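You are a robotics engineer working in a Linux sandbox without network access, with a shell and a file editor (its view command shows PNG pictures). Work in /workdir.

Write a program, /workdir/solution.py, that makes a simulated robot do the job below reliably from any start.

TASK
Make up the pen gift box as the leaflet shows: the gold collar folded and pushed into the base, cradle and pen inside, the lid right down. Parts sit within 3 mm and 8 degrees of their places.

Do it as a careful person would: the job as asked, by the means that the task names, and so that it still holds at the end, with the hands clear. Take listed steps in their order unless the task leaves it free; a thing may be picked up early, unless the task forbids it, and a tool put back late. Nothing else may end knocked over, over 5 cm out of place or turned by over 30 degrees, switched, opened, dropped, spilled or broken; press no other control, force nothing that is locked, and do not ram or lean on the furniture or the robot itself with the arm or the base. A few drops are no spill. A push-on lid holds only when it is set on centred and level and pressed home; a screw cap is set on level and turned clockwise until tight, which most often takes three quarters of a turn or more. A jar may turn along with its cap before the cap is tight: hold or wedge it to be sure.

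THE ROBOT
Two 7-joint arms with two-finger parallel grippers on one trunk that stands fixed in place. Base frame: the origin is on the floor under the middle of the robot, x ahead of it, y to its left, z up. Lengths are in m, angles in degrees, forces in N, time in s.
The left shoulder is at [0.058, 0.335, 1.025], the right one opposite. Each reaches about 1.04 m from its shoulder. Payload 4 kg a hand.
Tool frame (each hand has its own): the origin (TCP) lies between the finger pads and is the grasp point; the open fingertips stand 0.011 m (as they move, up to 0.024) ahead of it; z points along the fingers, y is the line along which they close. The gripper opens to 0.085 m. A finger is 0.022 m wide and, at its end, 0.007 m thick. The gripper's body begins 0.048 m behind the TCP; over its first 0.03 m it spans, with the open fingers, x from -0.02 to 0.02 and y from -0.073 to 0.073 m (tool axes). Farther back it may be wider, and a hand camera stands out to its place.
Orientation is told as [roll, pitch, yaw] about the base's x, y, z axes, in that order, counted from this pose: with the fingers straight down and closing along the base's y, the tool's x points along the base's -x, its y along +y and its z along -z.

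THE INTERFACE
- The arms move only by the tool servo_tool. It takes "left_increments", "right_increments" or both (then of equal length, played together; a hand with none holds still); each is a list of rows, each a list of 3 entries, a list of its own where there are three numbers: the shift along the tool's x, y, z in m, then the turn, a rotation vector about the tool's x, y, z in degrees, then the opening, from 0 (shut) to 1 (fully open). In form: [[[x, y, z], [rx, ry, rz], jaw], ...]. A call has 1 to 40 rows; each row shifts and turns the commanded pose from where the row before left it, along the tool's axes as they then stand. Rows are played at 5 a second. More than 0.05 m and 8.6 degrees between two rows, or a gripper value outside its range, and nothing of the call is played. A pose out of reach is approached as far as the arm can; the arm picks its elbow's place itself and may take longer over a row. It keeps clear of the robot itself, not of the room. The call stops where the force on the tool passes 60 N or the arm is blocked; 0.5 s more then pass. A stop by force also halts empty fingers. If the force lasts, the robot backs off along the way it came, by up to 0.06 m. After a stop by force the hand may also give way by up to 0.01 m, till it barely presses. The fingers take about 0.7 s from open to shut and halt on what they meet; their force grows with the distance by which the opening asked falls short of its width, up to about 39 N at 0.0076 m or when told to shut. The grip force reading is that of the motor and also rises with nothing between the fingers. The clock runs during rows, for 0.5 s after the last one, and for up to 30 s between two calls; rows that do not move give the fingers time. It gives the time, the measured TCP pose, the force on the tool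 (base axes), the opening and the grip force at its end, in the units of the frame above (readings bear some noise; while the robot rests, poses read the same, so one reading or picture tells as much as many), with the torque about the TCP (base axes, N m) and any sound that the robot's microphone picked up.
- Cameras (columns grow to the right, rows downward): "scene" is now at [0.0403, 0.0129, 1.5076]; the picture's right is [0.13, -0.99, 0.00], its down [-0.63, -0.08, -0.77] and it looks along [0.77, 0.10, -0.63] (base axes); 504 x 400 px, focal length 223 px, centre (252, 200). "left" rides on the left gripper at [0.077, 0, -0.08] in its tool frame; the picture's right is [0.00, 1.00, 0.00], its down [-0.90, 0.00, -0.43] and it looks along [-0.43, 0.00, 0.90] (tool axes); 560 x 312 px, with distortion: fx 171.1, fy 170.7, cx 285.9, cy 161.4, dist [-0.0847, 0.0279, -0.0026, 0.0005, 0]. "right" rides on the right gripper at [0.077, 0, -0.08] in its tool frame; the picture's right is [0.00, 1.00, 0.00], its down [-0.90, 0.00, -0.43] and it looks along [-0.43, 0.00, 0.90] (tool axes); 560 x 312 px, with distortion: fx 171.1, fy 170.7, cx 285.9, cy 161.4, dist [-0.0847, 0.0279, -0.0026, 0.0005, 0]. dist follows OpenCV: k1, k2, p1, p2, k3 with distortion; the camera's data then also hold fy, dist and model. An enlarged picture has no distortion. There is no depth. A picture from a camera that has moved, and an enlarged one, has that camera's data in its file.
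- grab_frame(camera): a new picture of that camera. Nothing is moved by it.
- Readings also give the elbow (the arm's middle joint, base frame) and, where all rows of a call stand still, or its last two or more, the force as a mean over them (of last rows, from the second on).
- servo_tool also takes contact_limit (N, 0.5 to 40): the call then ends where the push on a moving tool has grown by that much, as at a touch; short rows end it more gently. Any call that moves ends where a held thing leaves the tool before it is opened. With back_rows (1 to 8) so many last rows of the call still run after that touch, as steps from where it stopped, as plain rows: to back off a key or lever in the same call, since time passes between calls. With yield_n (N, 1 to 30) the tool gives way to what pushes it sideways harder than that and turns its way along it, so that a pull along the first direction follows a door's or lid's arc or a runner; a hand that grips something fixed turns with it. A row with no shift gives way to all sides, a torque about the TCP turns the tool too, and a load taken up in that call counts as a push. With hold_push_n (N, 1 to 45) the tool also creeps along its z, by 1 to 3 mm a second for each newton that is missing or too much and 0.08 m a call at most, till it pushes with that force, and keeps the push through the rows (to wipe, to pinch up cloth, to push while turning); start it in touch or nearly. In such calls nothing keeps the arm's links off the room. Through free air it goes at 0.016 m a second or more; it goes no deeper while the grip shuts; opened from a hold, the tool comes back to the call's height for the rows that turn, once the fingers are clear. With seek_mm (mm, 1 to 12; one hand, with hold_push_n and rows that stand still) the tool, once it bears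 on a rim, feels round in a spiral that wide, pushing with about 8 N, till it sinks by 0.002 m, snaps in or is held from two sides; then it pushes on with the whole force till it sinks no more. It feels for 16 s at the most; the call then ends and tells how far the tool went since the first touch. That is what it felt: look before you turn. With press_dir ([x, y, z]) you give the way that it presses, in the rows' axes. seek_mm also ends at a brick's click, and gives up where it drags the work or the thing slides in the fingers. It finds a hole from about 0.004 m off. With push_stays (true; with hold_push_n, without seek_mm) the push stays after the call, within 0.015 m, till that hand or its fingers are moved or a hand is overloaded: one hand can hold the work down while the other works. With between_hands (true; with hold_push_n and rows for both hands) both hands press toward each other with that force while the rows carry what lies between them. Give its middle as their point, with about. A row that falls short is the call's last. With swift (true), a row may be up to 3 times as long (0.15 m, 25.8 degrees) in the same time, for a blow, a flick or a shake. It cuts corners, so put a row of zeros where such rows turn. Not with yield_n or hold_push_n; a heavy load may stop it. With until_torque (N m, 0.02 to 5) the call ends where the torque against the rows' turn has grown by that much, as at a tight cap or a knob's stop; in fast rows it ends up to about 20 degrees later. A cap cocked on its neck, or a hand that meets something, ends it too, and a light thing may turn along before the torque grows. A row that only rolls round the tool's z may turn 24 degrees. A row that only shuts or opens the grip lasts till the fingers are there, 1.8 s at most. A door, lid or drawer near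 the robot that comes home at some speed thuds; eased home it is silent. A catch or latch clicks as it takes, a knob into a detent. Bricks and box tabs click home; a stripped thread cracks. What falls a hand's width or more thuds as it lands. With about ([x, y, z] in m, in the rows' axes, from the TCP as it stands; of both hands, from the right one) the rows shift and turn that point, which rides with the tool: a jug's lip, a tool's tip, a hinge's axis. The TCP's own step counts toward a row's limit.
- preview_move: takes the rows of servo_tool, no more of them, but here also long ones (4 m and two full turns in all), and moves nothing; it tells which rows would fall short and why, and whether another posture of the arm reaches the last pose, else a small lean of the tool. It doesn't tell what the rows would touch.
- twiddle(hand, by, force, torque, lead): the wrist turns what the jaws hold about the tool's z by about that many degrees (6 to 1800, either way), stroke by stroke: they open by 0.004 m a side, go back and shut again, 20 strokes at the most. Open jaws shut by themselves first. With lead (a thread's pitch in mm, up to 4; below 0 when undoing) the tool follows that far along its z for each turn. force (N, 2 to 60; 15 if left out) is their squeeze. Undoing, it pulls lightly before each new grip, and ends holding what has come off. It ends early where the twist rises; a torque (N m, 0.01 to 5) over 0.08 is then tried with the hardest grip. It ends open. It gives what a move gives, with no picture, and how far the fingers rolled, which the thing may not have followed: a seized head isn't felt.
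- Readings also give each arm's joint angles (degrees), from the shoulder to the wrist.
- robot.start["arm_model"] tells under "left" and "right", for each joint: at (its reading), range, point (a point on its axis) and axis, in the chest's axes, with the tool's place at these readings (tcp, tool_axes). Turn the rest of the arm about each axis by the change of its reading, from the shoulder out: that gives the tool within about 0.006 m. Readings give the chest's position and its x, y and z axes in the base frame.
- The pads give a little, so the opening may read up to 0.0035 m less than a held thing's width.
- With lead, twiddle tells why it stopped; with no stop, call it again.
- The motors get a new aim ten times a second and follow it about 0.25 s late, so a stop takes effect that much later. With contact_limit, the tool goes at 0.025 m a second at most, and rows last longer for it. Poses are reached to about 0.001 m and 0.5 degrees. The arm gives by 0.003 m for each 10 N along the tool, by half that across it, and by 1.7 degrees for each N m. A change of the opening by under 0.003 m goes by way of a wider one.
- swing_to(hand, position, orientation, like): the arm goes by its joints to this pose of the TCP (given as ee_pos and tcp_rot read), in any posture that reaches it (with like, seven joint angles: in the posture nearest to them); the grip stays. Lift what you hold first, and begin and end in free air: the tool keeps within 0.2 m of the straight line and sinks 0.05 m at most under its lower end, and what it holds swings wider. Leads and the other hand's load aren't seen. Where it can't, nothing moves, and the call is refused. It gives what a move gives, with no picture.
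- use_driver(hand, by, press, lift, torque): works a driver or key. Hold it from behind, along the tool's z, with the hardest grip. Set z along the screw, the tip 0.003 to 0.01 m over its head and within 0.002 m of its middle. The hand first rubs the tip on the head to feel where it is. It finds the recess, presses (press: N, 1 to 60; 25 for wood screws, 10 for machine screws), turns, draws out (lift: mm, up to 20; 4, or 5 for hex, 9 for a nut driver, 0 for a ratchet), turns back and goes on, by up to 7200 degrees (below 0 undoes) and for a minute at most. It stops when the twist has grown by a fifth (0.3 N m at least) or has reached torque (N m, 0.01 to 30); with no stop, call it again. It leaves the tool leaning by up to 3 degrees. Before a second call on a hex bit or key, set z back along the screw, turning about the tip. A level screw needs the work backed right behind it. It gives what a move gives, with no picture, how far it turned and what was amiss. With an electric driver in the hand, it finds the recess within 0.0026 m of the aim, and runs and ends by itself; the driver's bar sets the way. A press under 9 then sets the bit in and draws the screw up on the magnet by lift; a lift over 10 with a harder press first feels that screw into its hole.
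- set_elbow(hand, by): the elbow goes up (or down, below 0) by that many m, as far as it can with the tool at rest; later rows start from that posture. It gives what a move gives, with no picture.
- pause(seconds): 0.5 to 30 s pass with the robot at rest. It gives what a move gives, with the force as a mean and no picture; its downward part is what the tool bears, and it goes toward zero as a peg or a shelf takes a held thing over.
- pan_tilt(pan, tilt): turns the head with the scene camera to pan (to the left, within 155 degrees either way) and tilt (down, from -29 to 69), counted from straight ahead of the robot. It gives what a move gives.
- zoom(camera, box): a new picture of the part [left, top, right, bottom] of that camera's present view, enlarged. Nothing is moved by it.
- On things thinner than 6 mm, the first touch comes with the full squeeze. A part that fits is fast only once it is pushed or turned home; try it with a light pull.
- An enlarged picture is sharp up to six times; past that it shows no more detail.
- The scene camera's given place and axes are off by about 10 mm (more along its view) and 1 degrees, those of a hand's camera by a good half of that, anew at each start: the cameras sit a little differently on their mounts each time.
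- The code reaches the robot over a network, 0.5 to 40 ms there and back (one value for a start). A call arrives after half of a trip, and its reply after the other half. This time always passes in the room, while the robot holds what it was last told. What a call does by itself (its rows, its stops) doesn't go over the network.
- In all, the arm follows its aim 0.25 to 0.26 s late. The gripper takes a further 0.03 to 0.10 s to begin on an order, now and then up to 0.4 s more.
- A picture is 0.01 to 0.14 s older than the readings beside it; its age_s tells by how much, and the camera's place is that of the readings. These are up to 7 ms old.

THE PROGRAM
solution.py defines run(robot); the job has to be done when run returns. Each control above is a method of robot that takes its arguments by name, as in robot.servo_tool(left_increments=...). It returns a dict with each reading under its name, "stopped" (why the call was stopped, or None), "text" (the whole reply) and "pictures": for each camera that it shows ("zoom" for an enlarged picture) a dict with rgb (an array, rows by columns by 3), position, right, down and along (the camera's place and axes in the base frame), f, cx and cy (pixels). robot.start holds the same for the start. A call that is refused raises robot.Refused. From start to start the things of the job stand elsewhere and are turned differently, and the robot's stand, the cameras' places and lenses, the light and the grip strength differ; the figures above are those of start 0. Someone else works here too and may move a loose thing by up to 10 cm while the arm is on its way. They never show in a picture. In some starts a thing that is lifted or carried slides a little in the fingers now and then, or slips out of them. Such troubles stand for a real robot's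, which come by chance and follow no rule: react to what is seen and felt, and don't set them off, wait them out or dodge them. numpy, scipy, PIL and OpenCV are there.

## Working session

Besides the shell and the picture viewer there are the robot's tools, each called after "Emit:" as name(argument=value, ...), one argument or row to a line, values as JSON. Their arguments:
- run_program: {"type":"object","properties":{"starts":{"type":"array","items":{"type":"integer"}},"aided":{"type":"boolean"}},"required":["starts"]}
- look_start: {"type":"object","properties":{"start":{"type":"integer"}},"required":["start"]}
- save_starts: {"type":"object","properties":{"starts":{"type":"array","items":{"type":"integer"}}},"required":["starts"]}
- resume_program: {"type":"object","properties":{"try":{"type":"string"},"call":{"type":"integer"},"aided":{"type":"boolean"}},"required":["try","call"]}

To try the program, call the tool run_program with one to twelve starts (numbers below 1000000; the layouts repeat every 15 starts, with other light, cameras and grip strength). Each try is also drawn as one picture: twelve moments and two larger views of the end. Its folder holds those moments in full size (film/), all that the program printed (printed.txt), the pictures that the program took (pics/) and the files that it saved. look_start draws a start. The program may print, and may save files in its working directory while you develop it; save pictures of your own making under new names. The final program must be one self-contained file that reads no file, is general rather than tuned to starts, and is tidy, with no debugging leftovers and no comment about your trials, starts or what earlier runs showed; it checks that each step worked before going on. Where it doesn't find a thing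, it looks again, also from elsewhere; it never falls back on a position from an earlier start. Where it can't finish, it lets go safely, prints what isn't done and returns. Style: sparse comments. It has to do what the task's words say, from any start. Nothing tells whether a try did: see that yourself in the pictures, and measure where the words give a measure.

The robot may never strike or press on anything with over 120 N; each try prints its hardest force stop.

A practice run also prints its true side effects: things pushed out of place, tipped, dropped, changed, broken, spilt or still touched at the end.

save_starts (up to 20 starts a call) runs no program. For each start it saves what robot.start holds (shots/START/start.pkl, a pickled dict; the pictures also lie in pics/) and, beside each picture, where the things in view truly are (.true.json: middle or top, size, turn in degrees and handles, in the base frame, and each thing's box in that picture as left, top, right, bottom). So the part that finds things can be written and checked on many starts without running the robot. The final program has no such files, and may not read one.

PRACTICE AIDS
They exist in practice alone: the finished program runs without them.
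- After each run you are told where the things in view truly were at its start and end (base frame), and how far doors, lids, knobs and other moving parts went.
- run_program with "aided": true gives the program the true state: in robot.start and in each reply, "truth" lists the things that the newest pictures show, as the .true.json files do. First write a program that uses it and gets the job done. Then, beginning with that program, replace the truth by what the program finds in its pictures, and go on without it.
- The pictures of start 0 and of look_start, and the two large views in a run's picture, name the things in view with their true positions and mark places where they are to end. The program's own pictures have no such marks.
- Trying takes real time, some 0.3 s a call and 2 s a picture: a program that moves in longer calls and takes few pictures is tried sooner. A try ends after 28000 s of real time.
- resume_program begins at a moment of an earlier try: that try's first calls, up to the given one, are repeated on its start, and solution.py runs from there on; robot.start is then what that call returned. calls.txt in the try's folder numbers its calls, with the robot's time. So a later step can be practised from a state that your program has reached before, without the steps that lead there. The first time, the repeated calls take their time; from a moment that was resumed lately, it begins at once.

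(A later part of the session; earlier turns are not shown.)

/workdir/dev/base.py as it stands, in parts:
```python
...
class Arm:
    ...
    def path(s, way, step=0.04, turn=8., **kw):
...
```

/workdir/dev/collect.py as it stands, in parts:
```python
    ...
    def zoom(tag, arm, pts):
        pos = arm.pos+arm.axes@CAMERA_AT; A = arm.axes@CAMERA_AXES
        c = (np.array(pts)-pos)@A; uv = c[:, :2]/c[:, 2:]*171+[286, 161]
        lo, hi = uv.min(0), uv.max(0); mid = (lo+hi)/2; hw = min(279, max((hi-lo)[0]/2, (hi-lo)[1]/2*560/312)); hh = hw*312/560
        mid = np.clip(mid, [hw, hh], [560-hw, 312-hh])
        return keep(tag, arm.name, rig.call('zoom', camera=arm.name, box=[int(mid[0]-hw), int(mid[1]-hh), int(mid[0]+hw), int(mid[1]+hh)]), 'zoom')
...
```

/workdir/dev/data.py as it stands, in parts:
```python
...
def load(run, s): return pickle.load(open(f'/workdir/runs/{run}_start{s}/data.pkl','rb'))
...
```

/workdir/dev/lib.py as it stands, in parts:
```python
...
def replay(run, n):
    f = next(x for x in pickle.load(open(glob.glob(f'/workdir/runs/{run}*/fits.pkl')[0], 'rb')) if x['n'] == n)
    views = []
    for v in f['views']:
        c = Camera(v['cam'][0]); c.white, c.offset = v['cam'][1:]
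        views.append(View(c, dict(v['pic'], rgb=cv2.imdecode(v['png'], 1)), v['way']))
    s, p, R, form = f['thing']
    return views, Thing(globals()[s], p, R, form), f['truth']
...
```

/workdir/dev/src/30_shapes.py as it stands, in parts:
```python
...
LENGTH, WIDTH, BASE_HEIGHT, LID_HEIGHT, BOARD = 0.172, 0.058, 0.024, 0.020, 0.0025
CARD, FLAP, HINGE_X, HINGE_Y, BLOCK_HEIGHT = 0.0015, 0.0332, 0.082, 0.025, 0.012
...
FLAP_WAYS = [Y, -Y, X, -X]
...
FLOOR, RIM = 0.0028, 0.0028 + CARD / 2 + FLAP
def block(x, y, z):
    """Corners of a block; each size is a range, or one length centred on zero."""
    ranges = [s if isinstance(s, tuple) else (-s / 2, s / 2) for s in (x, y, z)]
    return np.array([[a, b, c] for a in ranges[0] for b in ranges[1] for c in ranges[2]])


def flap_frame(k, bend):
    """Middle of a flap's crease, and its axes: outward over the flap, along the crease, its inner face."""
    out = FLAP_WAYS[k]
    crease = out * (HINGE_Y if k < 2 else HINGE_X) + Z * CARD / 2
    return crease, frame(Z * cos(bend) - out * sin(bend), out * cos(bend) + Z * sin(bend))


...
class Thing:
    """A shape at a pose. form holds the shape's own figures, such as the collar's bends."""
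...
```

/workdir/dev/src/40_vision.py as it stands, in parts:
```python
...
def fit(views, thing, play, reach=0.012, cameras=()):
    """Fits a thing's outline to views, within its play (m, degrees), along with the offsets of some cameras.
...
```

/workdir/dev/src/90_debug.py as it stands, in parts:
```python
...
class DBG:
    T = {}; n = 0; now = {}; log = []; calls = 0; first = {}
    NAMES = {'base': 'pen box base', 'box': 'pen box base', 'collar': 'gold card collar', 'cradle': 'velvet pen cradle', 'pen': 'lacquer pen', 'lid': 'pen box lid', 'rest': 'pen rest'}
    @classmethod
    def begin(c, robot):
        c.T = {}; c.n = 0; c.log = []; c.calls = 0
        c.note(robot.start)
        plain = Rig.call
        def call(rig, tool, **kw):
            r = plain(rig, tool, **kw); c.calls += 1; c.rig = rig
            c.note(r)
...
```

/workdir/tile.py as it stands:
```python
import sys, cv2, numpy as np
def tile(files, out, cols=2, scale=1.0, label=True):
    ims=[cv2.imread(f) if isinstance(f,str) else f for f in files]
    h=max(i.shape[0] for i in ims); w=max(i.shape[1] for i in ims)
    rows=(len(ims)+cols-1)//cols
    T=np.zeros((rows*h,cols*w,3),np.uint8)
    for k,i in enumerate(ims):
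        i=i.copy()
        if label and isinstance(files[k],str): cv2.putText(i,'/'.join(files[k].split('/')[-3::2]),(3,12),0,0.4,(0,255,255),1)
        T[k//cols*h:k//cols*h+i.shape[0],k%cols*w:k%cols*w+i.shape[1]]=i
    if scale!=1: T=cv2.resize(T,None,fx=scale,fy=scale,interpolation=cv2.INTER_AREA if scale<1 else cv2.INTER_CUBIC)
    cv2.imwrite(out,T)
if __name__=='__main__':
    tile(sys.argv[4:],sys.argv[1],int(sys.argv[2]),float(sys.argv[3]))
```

```bash
cd /workdir; sed -n '/===== pen/,$p' runs/021_start2/log.txt | grep -v scene | cut -c1-190; echo; sed -n '/===== cradle/,$p' runs/021_start3/log.txt | grep -v scene | cut -c1-190
```

```text
[198 279s] ===== pen
[209 296s] #43 pen left [ 655.41 -121.18  740.43] tilt [0.28 0.01]  m [0.79] err [-1.6 -1.2  0.4] yaw 0.1
[213 304s] #44 pen right [ 656.18 -120.9   739.96] tilt [0.11 0.01]  m [1.] err [-0.8 -0.9 -0. ] yaw -0.1
[216 307s] #45 pen right [ 656.48 -120.78  739.06] tilt [0.06 0.01]  m [1.   0.97] err [-0.5 -0.8 -0.9] yaw -0.1
[223 315s] grasp right width 0.0117 force 18.1 [ 0.2 -0.4 -0.2] [0.11 0.17 4.58]
[227 318s] #46 pen held right [ 653.66 -102.87  802.17] tilt [-1.3 -0.1]  m [0.96] err [-0.3 -1.7 -1.8] yaw 0.1
[228 318s] #47 box right [610.05 -86.44 740.58] tilt [-0. -0.] [89. 88. 88. 88.] m [0.73] err [ 1.  -0.4  0.6] yaw 0.2
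[229 320s] STOP stopped in row 3 (right hand): the held thing left the tool; the commanded pose is now the measured one
[229 320s] SETBACK stopped in row 3 (right hand): the held thing left the tool; the commanded pose is now the measured one at work:1288 > pen_step:1244 > line_up:1204 > travel:204 > play:258
[234 329s] end

[162 234s] ===== cradle
[168 244s] #32 cradle left [768.51 296.88 740.07] tilt [0. 0.]  m [0.98] err [ 0.5 -0.1  0.1] yaw -0.1
[171 246s] #33 cradle left [768.36 297.04 740.12] tilt [0. 0.]  m [0.98 0.96] err [0.4 0.  0.1] yaw -0.1
[177 254s] grasp left width 0.018 force 39.7 [-0.1  0.1 -0.1] [ 1.33 -0.09 -0.39]
[181 259s] #34 cradle held left [646.9   76.71 806.88] tilt [3.23 0.07]  m [0.77] err [-0.1 -0.9  2.9] yaw -0.2
[182 259s] #35 box left [583.12  76.83 739.97] tilt [ 0. -0.] [89. 88. 88. 88.] m [0.95] err [ 0.1  0.8 -0. ] yaw -0.1
[185 262s] #36 box left [582.62  76.5  739.67] tilt [ 0. -0.] [90. 89. 88. 88.] m [0.96 0.94] err [-0.4  0.5 -0.3] yaw -0.1
[188 265s] #37 cradle held left [582.79  76.01 791.21] tilt [-0.86 -0.15]  m [0.98] err [-0.2 -0.8  3.2] yaw 0.6
[194 273s] cradle down [0.97 1.71 4.26] [0.3 0.4 0.2]
[198 276s] #38 cradle held left [646.89  74.29 801.96] tilt [0.62 0.14]  m [0.87] err [-0.1  0.2  4. ] yaw 0.1
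[199 276s] #39 box left [584.34  79.59 739.69] tilt [0. 0.] [90. 89. 88. 89.] m [0.93] err [ 0.3  1.6 -0.3] yaw 0.1
[202 279s] #40 box left [584.02  78.9  739.48] tilt [ 0. -0.] [90. 89. 88. 89.] m [0.95 0.92] err [ 0.   0.9 -0.5] yaw 0.1
[205 282s] #41 cradle held left [584.    77.25 791.29] tilt [ 0.58 -0.12]  m [0.97] err [-0.  -0.9  2.3] yaw 0.5
[208 284s] #42 cradle held left [583.32  78.18 792.05] tilt [-0.03 -0.1 ]  m [0.95] err [ 0.3 -0.8  2.1] yaw -0.3
[214 292s] cradle down [-1.32 -0.64  4.77] [ 0.2 -0.1 -0.5]
[218 295s] #43 cradle held left [651.1   79.8  797.28] tilt [ 0.11 -0.21]  m [0.94] err [ 0.1 -1.2  1.3] yaw -0.1
[219 295s] #44 box left [584.51  80.63 739.49] tilt [0. 0.] [90. 89. 88. 89.] m [0.97] err [ 0.5  0.6 -0.5] yaw -0.0
[222 298s] #45 box left [584.27  80.47 739.34] tilt [0. 0.] [90. 89. 88. 89.] m [0.97 0.97] err [ 0.3  0.5 -0.7] yaw -0.1
[225 301s] #46 cradle held left [585.34  82.79 791.66] tilt [-1.13 -0.17]  m [0.95] err [ 0.3 -1.   0.7] yaw -0.2
[228 303s] #47 cradle held left [585.19  82.14 792.18] tilt [-0.14 -0.16]  m [0.95] err [ 0.2 -0.8  1.2] yaw -0.2
[234 309s] cradle down [-0.68  0.22 33.63] [ 0.1  0.4 -0.3]
[238 312s] #48 cradle held left [649.98  79.39 800.01] tilt [1.76 0.25]  m [0.93] err [ 0.  -0.9  1. ] yaw -0.3
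[239 312s] #49 box left [584.01  80.26 739.36] tilt [0. 0.] [90. 89. 88. 89.] m [0.97] err [ 0.   0.3 -0.6] yaw -0.0
[242 315s] #50 box left [584.19  80.03 739.44] tilt [0. 0.] [90. 89. 88. 89.] m [0.96 0.97] err [ 0.2  0.  -0.6] yaw -0.0
[245 317s] #51 cradle held left [584.85  80.49 791.66] tilt [0.02 0.28]  m [0.94] err [-0.1 -0.5  1.7] yaw 0.1
[251 326s] cradle down [ 1.43 -0.76  2.82] [ 0.1  0.6 -0.1]
[252 327s] SETBACK the cradle does not go in at work:1288 > cradle_step:1239
[257 336s] end
```

```bash
cd /workdir && for s in 0 1; do sed -n '/===== pen/,$p' runs/021_start$s/log.txt | grep -v scene | cut -c1-170; echo; done
```

```text
[193 287s] ===== pen
[200 300s] #45 pen right [609.24 -68.99 741.34] tilt [0.74 0.01]  m [0.99] err [ 0.2 -1.1  1.3] yaw 0.1
[203 303s] #46 pen right [609.84 -67.04 740.35] tilt [0.41 0.01]  m [0.95 0.96] err [0.8 0.9 0.4] yaw 0.0
[210 311s] grasp right width 0.0117 force 22.7 [-0.4 -1.   0.2] [ 0.46 -0.07  0.03]
[214 315s] #47 pen held right [ 614.08 -246.94  800.34] tilt [1.14 0.  ]  m [1.] err [ 0.1 -1.1  0.3] yaw -0.4
[215 315s] #48 box right [ 566.01 -243.23  740.02] tilt [-0.  0.] [90. 88. 88. 88.] m [0.93] err [ 0.  -2.2  0. ] yaw 0.6
[218 318s] #49 box right [ 565.78 -242.94  739.87] tilt [-0. -0.] [90. 89. 88. 88.] m [0.94 0.95] err [-0.2 -1.9 -0.1] yaw 0.5
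[221 321s] #50 pen held right [ 566.65 -243.92  791.75] tilt [3.41 0.2 ]  m [0.97] err [-0.3 -1.3  2.7] yaw 0.1
[224 323s] #51 pen held right [ 566.44 -243.71  790.45] tilt [ 1.81 -0.11]  m [0.97] err [-0.6 -0.9  3.4] yaw 0.4
[227 325s] #52 pen held right [ 566.42 -243.36  790.87] tilt [ 0.4  -0.11]  m [1.] err [ 0.4 -1.4  4.9] yaw 0.6
[237 335s] pen down [-0.31 -0.15  7.31] [-0.3 -0.9  1.2]
[240 339s] DONE pen base[0.566, -0.242, 0.752] y91.0 t0 collar[0.566, -0.241, 0.744] y-89.0 t0 cradle[0.565, -0.241, 0.755] y91.0 t0 pen[0.565, -0.243, 0.767] y91.0 t79 l
[240 339s] ===== lid
[246 349s] #58 lid right [ 849.42 -250.57  740.03] tilt [0. 0.]  m [0.99] err [ 0.4 -0.6  0. ] yaw 0.2
[249 352s] #59 lid right [ 849.33 -250.64  739.88] tilt [ 0. -0.]  m [0.99 0.74] err [ 0.3 -0.6 -0.1] yaw 0.2
[256 361s] grasp right width 0.058 force 22.7 [-0.2 -0.1  0.1] [-0.47  1.13  0.63]
[260 365s] #60 lid held right [ 636.05 -241.43  800.47] tilt [-0.48  0.03]  m [0.83] err [-0.9 -0.3  2.5] yaw -0.9
[261 365s] #61 box right [ 566.92 -243.81  740.13] tilt [-0. -0.] [89. 88. 88. 88.] m [0.86] err [ 0.9 -1.8  0.1] yaw 0.7
[264 368s] #62 box right [ 565.99 -243.48  739.68] tilt [-0. -0.] [90. 90. 88. 88.] m [0.8  0.97] err [-0.  -1.5 -0.3] yaw 0.6
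[267 371s] #63 lid held right [ 565.58 -239.71  790.01] tilt [1.87 0.23]  m [0.98] err [ 0.6 -0.   0. ] yaw -0.0
[270 373s] #64 lid held right [ 566.05 -240.34  792.52] tilt [ 0.22 -0.16]  m [0.98] err [ 0.  -0.4 -0.5] yaw 0.5
[276 379s] lid touch [-0.43  0.22 15.33] [-0.4  0.1  1.1] [-0.01  0.01 -0.04]
[277 382s] lid push [0.07 0.32 3.73] [0.9 0.1 1.6] [0.01 0.01 0.04]
[280 386s] DONE lid base[0.565, -0.242, 0.752] y92.0 t0 collar[0.565, -0.242, 0.744] y-88.0 t0 cradle[0.565, -0.242, 0.755] y91.0 t0 pen[0.565, -0.243, 0.767] y91.0 t79 l
[281 389s] end

[185 274s] ===== pen
[192 286s] #41 pen right [ 763.2  -236.23  740.69] tilt [-0.05 -0.  ]  m [0.97] err [-0.8  0.8  0.7] yaw -0.2
[195 288s] #42 pen right [ 763.33 -236.2   740.12] tilt [-1.05 -0.  ]  m [0.98 0.98] err [-0.8  0.8  0.1] yaw -0.4
[202 296s] grasp right width 0.0118 force 25.8 [ 0.4 -0.1  0.2] [ 0.2  -0.35  1.74]
[206 302s] #43 pen held right [622.13 -93.2  801.97] tilt [-0.36  0.1 ]  m [0.97] err [ 0.1 -1.2 -0. ] yaw -0.2
[207 302s] #44 box right [577.41 -91.82 739.83] tilt [-0.  0.] [90. 88. 88. 88.] m [0.91] err [ 0.4 -1.8 -0.2] yaw 0.2
[210 305s] #45 box right [577.11 -91.54 739.62] tilt [-0.  0.] [90. 90. 89. 88.] m [0.94 0.95] err [ 0.1 -1.5 -0.4] yaw -0.0
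[213 307s] #46 pen held right [578.41 -90.17 794.77] tilt [-3.48  0.09]  m [0.9] err [ 0.4 -1.5  3.8] yaw -0.6
[216 310s] #47 pen held right [577.98 -90.59 792.81] tilt [-0.87  0.09]  m [0.91] err [-0.  -1.7  4.8] yaw -0.2
[219 312s] #48 pen held right [578.95 -89.46 791.2 ] tilt [0.34 0.1 ]  m [0.95] err [-0.1 -1.4  4.2] yaw -0.3
[229 322s] pen down [ 0.89 -0.31  6.47] [ 0.2 -0.7  0.3]
[232 326s] DONE pen base[0.578, -0.089, 0.752] y90.0 t0 collar[0.578, -0.089, 0.744] y-90.0 t0 cradle[0.578, -0.088, 0.755] y90.0 t0 pen[0.578, -0.09, 0.768] y90.0 t2 lid
[232 326s] ===== lid
[238 337s] #52 lid left [715.49 -31.6  739.85] tilt [ 0. -0.]  m [0.99] err [ 0.5  0.4 -0.1] yaw 0.3
[241 339s] #53 lid left [715.24 -31.88 739.52] tilt [0. 0.]  m [1.  0.9] err [ 0.2  0.1 -0.5] yaw 0.4
[246 346s] grasp left width 0.0578 force 23.8 [0.3 0.  0.9] [ 1.67 -0.78  0.77]
[250 352s] #54 lid held left [644.55 -94.18 802.42] tilt [-0.25 -0.16]  m [0.99] err [-0.4 -0.2 -0.6] yaw 0.1
[251 352s] #55 box left [579.06 -87.58 739.99] tilt [-0. -0.] [88. 88. 88. 88.] m [0.93] err [ 1.1  1.4 -0. ] yaw -0.2
[254 355s] #56 box left [577.87 -87.62 739.48] tilt [0. 0.] [90. 90. 88. 88.] m [0.95 0.82] err [-0.1  1.4 -0.5] yaw -0.2
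[257 357s] #57 lid held left [578.86 -89.67 791.  ] tilt [-0.25 -0.04]  m [1.] err [-0.1  0.3 -1. ] yaw 0.0
[261 362s] lid touch [-0.29 -0.9  10.72] [ 0.3 -0.8 -0.2] [-0.04  0.03 -0.04]
[264 366s] lid touch [ 0.01 -0.9  10.12] [-0.2  0.5 -1.5] [0.01 0.01 0.  ]
[269 372s] lid touch [ 0.81 -0.2  -0.28] [-0.8  0.6 -0.1] [-0.13 -0.04 -0.01]
[270 374s] lid push [ 1.21 -0.3  -0.68] [-1.9  1.9 16.4] [-0.01  0.15 -0.02]
[273 378s] DONE lid base[0.579, -0.088, 0.752] y90.0 t0 collar[0.579, -0.088, 0.744] y-90.0 t0 cradle[0.579, -0.087, 0.755] y90.0 t0 pen[0.579, -0.09, 0.768] y90.0 t2 lid
[275 383s] end
```

```bash
cd /workdir && sed -n '/===== collar/,/grasp/p' runs/021_start0/log.txt | cut -c1-150 | head -14; grep -A6 -m1 grasp runs/021_start0/log.txt | cut -c1-150; sed -n '60,74p' runs/021_start0/joints.txt | cut -c1-100;  ls runs/021_start0/*.jpg | sed -n 8,16p
```

```text
[38 64s] ===== collar
[40 67s] #2 collar scene [626.89 101.71 752.33] tilt [-0.03  0.07] [ 0. -0. -0.  0.] m [0.98] err [-0.1 -0.3  0.1] yaw -0.6 walls {'f': 0, 'l': 0, 'b'
[40 67s] #3 base scene [801.3  115.1  740.19] tilt [ 0. -0.]  m [0.96] err [-0.7 -2.9  0.2] yaw -0.7
[40 67s] #4 lid scene [ 849.25 -255.38  740.2 ] tilt [-0.  0.]  m [0.68] err [ 0.3 -5.4  0.2] yaw 0.2
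[40 67s] #5 cradle scene [741.55 378.53 740.2 ] tilt [0. 0.]  m [0.9] err [-2.5 -4.5  0.2] yaw -0.4
[40 67s] #6 pen scene [570.03 -93.05 740.18] tilt [-0.09  0.  ]  m [0.92] err [ 5.  -7.   0.2] yaw -0.8
[40 67s] #7 rest scene [ 650.78 -202.84  740.2 ] tilt [-0. -0.]  m [0.95] err [ 0.8 -2.8  0.2] yaw -0.1
[40 67s] spot base [ 0.57 -0.24  0.74] 90.0 score 0.0128
[43 73s] #8 base left [802.5  117.19 740.08] tilt [0. 0.]  m [0.96] err [ 0.5 -0.8  0.1] yaw 0.3
[46 76s] #9 base left [802.26 117.17 740.  ] tilt [0. 0.]  m [0.99 0.99] err [ 0.3 -0.8 -0. ] yaw 0.3
[53 85s] grasp left width 0.0582 force 23.0 [0.7 0.3 0.3] [ 0.35 -0.83 -0.  ]
[53 85s] grasp left width 0.0582 force 23.0 [0.7 0.3 0.3] [ 0.35 -0.83 -0.  ]
[57 91s] #10 base held left [ 562.62 -238.94  797.99] tilt [-1.89  0.01]  m [0.96] err [-0.4 -0.5 -0. ] yaw 0.3
[65 100s] #11 base left [ 564.88 -241.63  740.07] tilt [-0. -0.]  m [1.] err [-0.1 -0.6  0.1] yaw 0.4
[69 110s] #12 collar right [626.89 101.47 752.31] tilt [-0.01 -0.02] [-0.  0. -0. -0.] m [0.99] err [-0.1 -0.5  0.1] yaw -0.3 walls {'f': 0, 'l': 0, '
[70 112s] MOVED lacquer pen [0.565, -0.086, 0.746] -> [0.61, -0.068, 0.746] yaw 80.0 tilt 77 hand 0.10
[72 113s] #13 collar right [626.46 101.44 752.3 ] tilt [-0.04  0.02] [-0. -0. -0. -0.] m [1.] err [-0.5 -0.6  0. ] yaw -0.3 walls {'f': 0, 'l': 0, 'b'
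[79 121s] grasp right width 0.0474 force 28.0 [-0.1 -0.3 -0.1] [-0.97  0.59 -0.31]
79 take_blank>grasp>move                    L [-18  18   7  93  -2  69  26] e [0.18 0.38 1.42] R [ 1
80 fold_collar>take_blank>move              L [-18  18   7  93  -2  69  26] e [0.18 0.38 1.42] R [ 1
81 collar_step>fold_collar>travel           L [-18  18   7  93  -2  69  26] e [0.19 0.38 1.43] R [  
82 collar_step>fold_collar>travel           L [-25  74 -23  67 -62  86  45] e [0.42 0.51 1.14] R [  
83 see_collar>picture>rest                  L [-25  74 -23  67 -62  86  45] e [0.42 0.51 1.14] R [  
85 crease_wall>present>move                 L [-25  74 -23  67 -62  86  45] e [0.42 0.51 1.14] R [  
86 crease_wall>present>move                 L [-25  74 -23  67 -62  86  45] e [0.42 0.51 1.14] R [  
87 see_collar>picture>rest                  L [-25  74 -23  67 -62  86  45] e [0.42 0.51 1.14] R [  
89 fold_collar>crease_wall>move             L [-28  72 -24  90 -63  77  63] e [0.41 0.52 1.16] R [  
90 crease_wall>settle>move                  L [-27  72 -24  89 -63  77  63] e [0.41 0.52 1.16] R [  
91 crease_wall>pinch>move                   L [-24  72 -26  91 -67  73  64] e [0.42 0.5  1.16] R [  
92 crease_wall>pinch>move                   L [-24  72 -26  91 -67  73  64] e [0.42 0.5  1.16] R [  
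93 crease_wall>pinch>move                   L [-24  72 -26  91 -67  73  64] e [0.42 0.5  1.16] R [  
94 collar_step>fold_collar>crease_wall      L [-19  69 -19  90 -72  79   4] e [0.43 0.46 1.18] R [  
95 fold_collar>crease_wall>move             L [-19  69 -19  90 -72  79   4] e [0.43 0.47 1.18] R [  
runs/021_start0/fit013_0.jpg
runs/021_start0/fit014_0.jpg
runs/021_start0/fit015_0.jpg
runs/021_start0/fit016_0.jpg
runs/021_start0/fit017_0.jpg
runs/021_start0/fit018_0.jpg
runs/021_start0/fit019_0.jpg
runs/021_start0/fit020_0.jpg
runs/021_start0/fit021_0.jpg
```

```bash
cd /workdir && grep -E "^(6[5-9]|7[0-2]) " runs/021_start0/joints.txt | cut -c1-45,95-160; python3 - <<'E'
import glob,json
fs=sorted(glob.glob('/workdir/runs/021_start0/pics/*zoom.png'))
print(len(fs)); 
import subprocess
sel=fs[14:18]
f2=sorted(glob.glob('/workdir/runs/021_start2/fit04[3-7]_0.jpg'))+['/workdir/runs/021_start2/fit045_1.jpg']
import sys; sys.path.insert(0,'/workdir')
from tile import tile
import cv2
tile([cv2.resize(cv2.imread(f),(560,312)) for f in sel+[f2[1],f2[-1],f2[3],f2[4]]],'/tmp/a.png',3)
E
```

```text
66 shift>park>travel                        L R [-36  20 -18  92   7  69  17] e [ 0.17 -0.42  1.42]
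67 fold_collar>take_blank>travel            L R [ 19  57 -33  53  29  76  32] e [ 0.39 -0.22  1.25]
68 sight>picture>rest                       L R [ 19  57 -33  53  29  76  32] e [ 0.4  -0.22  1.25]
70 fold_collar>take_blank>travel            L R [ 19  61 -32  56  30  69  30] e [ 0.41 -0.22  1.24]
71 sight>picture>rest                       L R [ 19  61 -32  56  30  69  30] e [ 0.41 -0.22  1.23]
55
```

View /tmp/a.png

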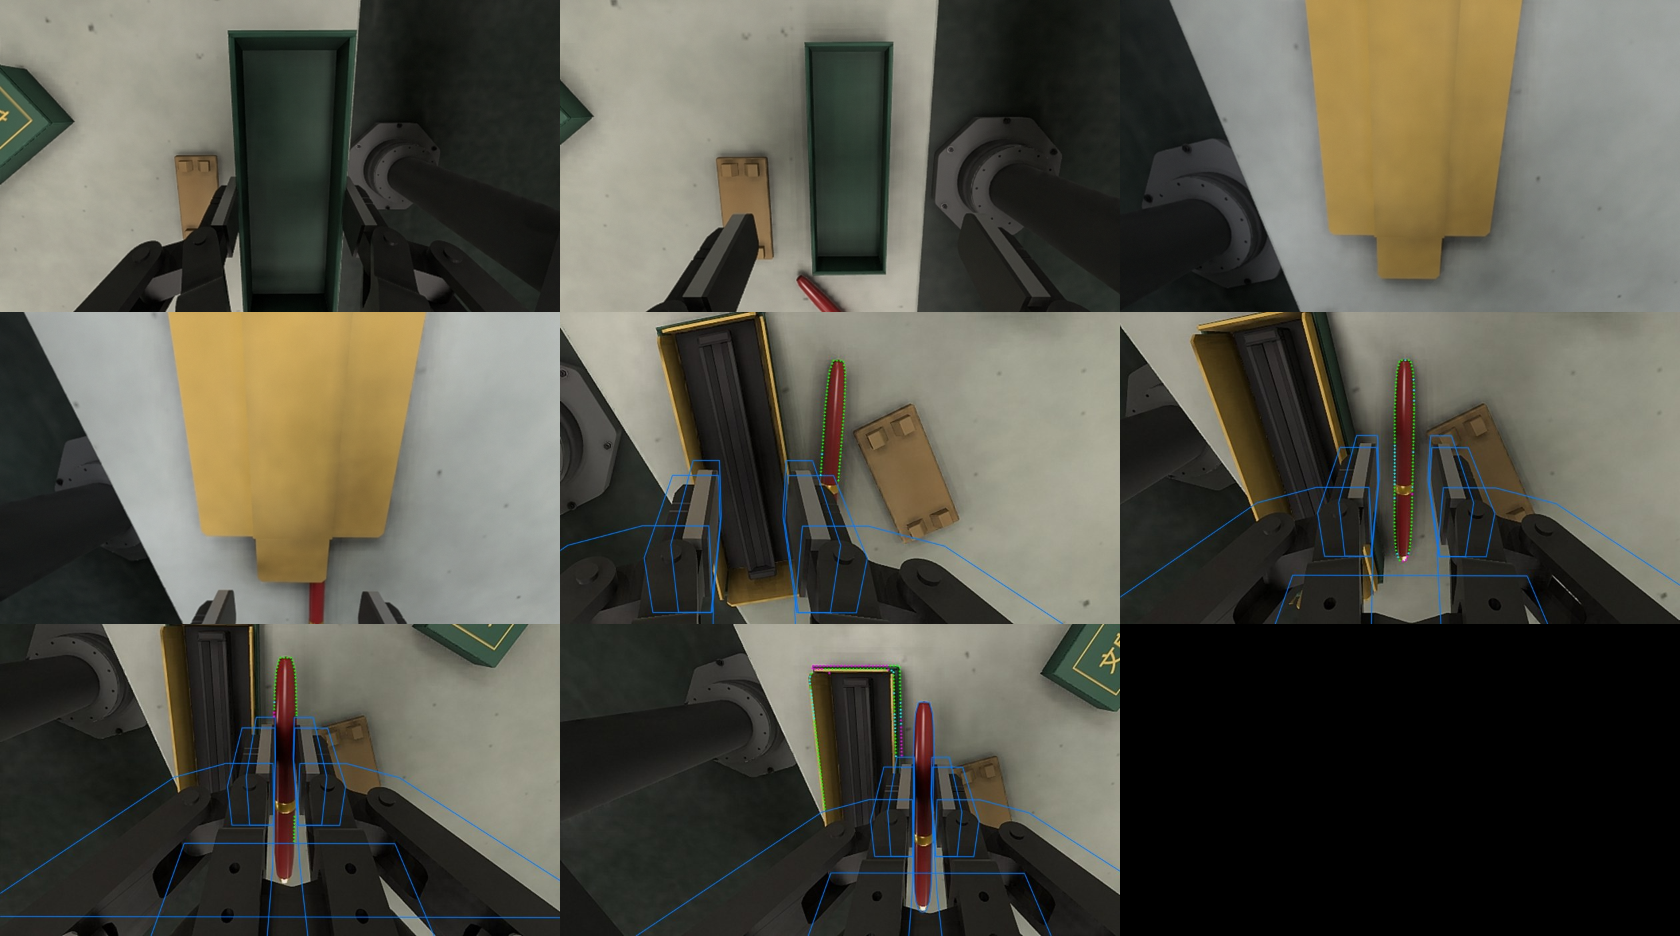

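```bash
cd /workdir && cat > /tmp/t.py <<'E'
import sys; sys.path.insert(0,'/workdir')
from dev.lib import *
def shp(f):
    dz,dflap,dhx,dhy,dl,dw,dh,db=f[4:]
    L,W,H,B=LENGTH+dl,WIDTH+dw,BASE_HEIGHT+dh,BOARD+db
    parts=[('green',block(L,W,(0,B)))]
    for s in (1,-1):
        parts.append(('green',block(L,(s*(W/2-B),s*W/2),(0,H)))); parts.append(('green',block((s*(L/2-B),s*L/2),W,(0,H))))
    parts.append(('gold',block(2*HINGE_X,2*HINGE_Y,(FLOOR,FLOOR+CARD))))
    for k,b in enumerate(f[:4]):
        half,cut=(HINGE_X if k<2 else HINGE_Y)-0.0012,0.003; F=FLAP+dflap
        pts=np.array([[a,bb*s,c*CARD/2] for a,bb in [(0,half),(F-cut,half),(F,half-cut)] for s in (1,-1) for c in (1,-1)])
        cr,ax=flap_frame(k,b); parts.append(('gold',cr+FLAP_WAYS[k]*(dhy if k<2 else dhx)+pts@ax.T+Z*FLOOR))
    return parts
res=[]
for run in ['018_start1','021_start0','021_start1','021_start2','021_start3']:
    F=pickle.load(open(f'runs/{run}/fits.pkl','rb'))
    groups={}
    for f in F:
        if f['name']=='box' and f['truth']['pen box base']['centre'][2]<0.753:
            views,t,T=replay(run,f['n']); o=T['pen box base']
            if np.linalg.norm(t.p[:2]-o['centre'][:2])>0.004: continue
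            groups.setdefault(tuple(o['centre']),[]).append((views[-1],t,T))
    for c,g in groups.items():
        t=g[-1][1]; T=g[-1][2]
        q=Thing(shp,[c[0],c[1],0.74],t.R,[88.3]*4+[0]*8)
        r=fit([v for v,_,_ in g],q,[.0004,.0004,.0002,0,0,1]+[0.3]*4+[0,.002,.002,.002,.0003,.0003,.001,.0003],0.004)
        print(run,len(g),(r.p-q.p)*1e3,r.form[:4],r.form[5:]*1e3,'m %.2f'%r.match,[round(v['now'],1) for k,v in T.items() if 'wall' in k]); res.append(r.form[5:]*1e3)
print('dflap dhx dhy dl dw dh db',np.mean(res,0))
E
python3 /tmp/t.py
```

```text
018_start1 6 [-0.11  0.5   0.08] [88.56 88.07 88.25 88.36] [ 1.26 -1.26 -1.82 -0.   -0.39 -0.85 -0.25] m 0.91 [88.3, 89.2, 86.7, 88.4]
021_start0 5 [-0.62 -0.66  0.04] [88.32 88.29 88.45 88.17] [ 1.03 -1.24 -1.67 -0.02 -0.15 -1.01 -0.22] m 0.93 [88.0, 89.6, 88.0, 87.1]
021_start0 2 [-0.07 -0.04 -0.02] [88.27 88.33 88.31 88.3 ] [-1.08 -1.1  -0.54 -0.    0.04 -0.23 -0.08] m 0.91 [87.7, 89.7, 88.3, 87.0]
021_start1 3 [ 0.19 -0.16  0.06] [88.51 88.11 88.33 88.29] [ 0.41 -1.15 -1.4   0.02 -0.27 -0.8  -0.32] m 0.88 [88.2, 89.4, 86.5, 88.5]
021_start1 2 [ 0.1 -0.1 -0. ] [88.28 88.33 88.32 88.3 ] [-0.75 -1.49 -0.8  -0.01 -0.1  -0.04  0.02] m 0.83 [88.2, 88.5, 87.5, 88.5]
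021_start1 2 [-0.09  0.14 -0.  ] [88.29 88.32 88.29 88.33] [-0.51 -1.27 -0.9   0.    0.    0.    0.  ] m 0.80 [88.7, 88.5, 87.5, 87.9]
021_start2 3 [ 0.02 -0.54  0.02] [88.34 88.28 88.37 88.21] [-0.29  0.65 -0.38  0.03 -0.1  -0.69 -0.26] m 0.71 [88.8, 87.1, 88.8, 87.9]
021_start2 2 [ 0.33 -0.11 -0.  ] [88.38 88.22 88.3  88.31] [ 0.73 -0.65 -0.22  0.01  0.04 -0.29 -0.11] m 0.84 [88.7, 87.2, 88.7, 87.9]
021_start2 1 [ 0.11 -0.05 -0.01] [88.31 88.3  88.3  88.3 ] [-0.45 -0.04 -0.98  0.    0.02 -0.05 -0.04] m 0.74 [88.7, 88.0, 88.0, 88.0]
021_start3 3 [-0.02 -0.22  0.01] [88.41 88.2  88.33 88.28] [-1.29 -0.54 -0.37  0.02 -0.14 -1.04 -0.35] m 0.96 [88.8, 89.4, 87.9, 86.5]
021_start3 2 [ 0.19  0.03 -0.02] [88.38 88.23 88.3  88.32] [-0.29 -1.26 -0.92  0.    0.08 -0.42 -0.15] m 0.94 [88.8, 89.4, 87.9, 86.5]
021_start3 4 [ 0.33 -0.06 -0.01] [88.41 88.2  88.3  88.31] [-0.73 -0.86 -0.49  0.01  0.   -0.44 -0.19] m 0.97 [88.8, 89.3, 87.9, 86.6]
dflap dhx dhy dl dw dh db [-0.16 -0.85 -0.87  0.   -0.08 -0.49 -0.16]
```

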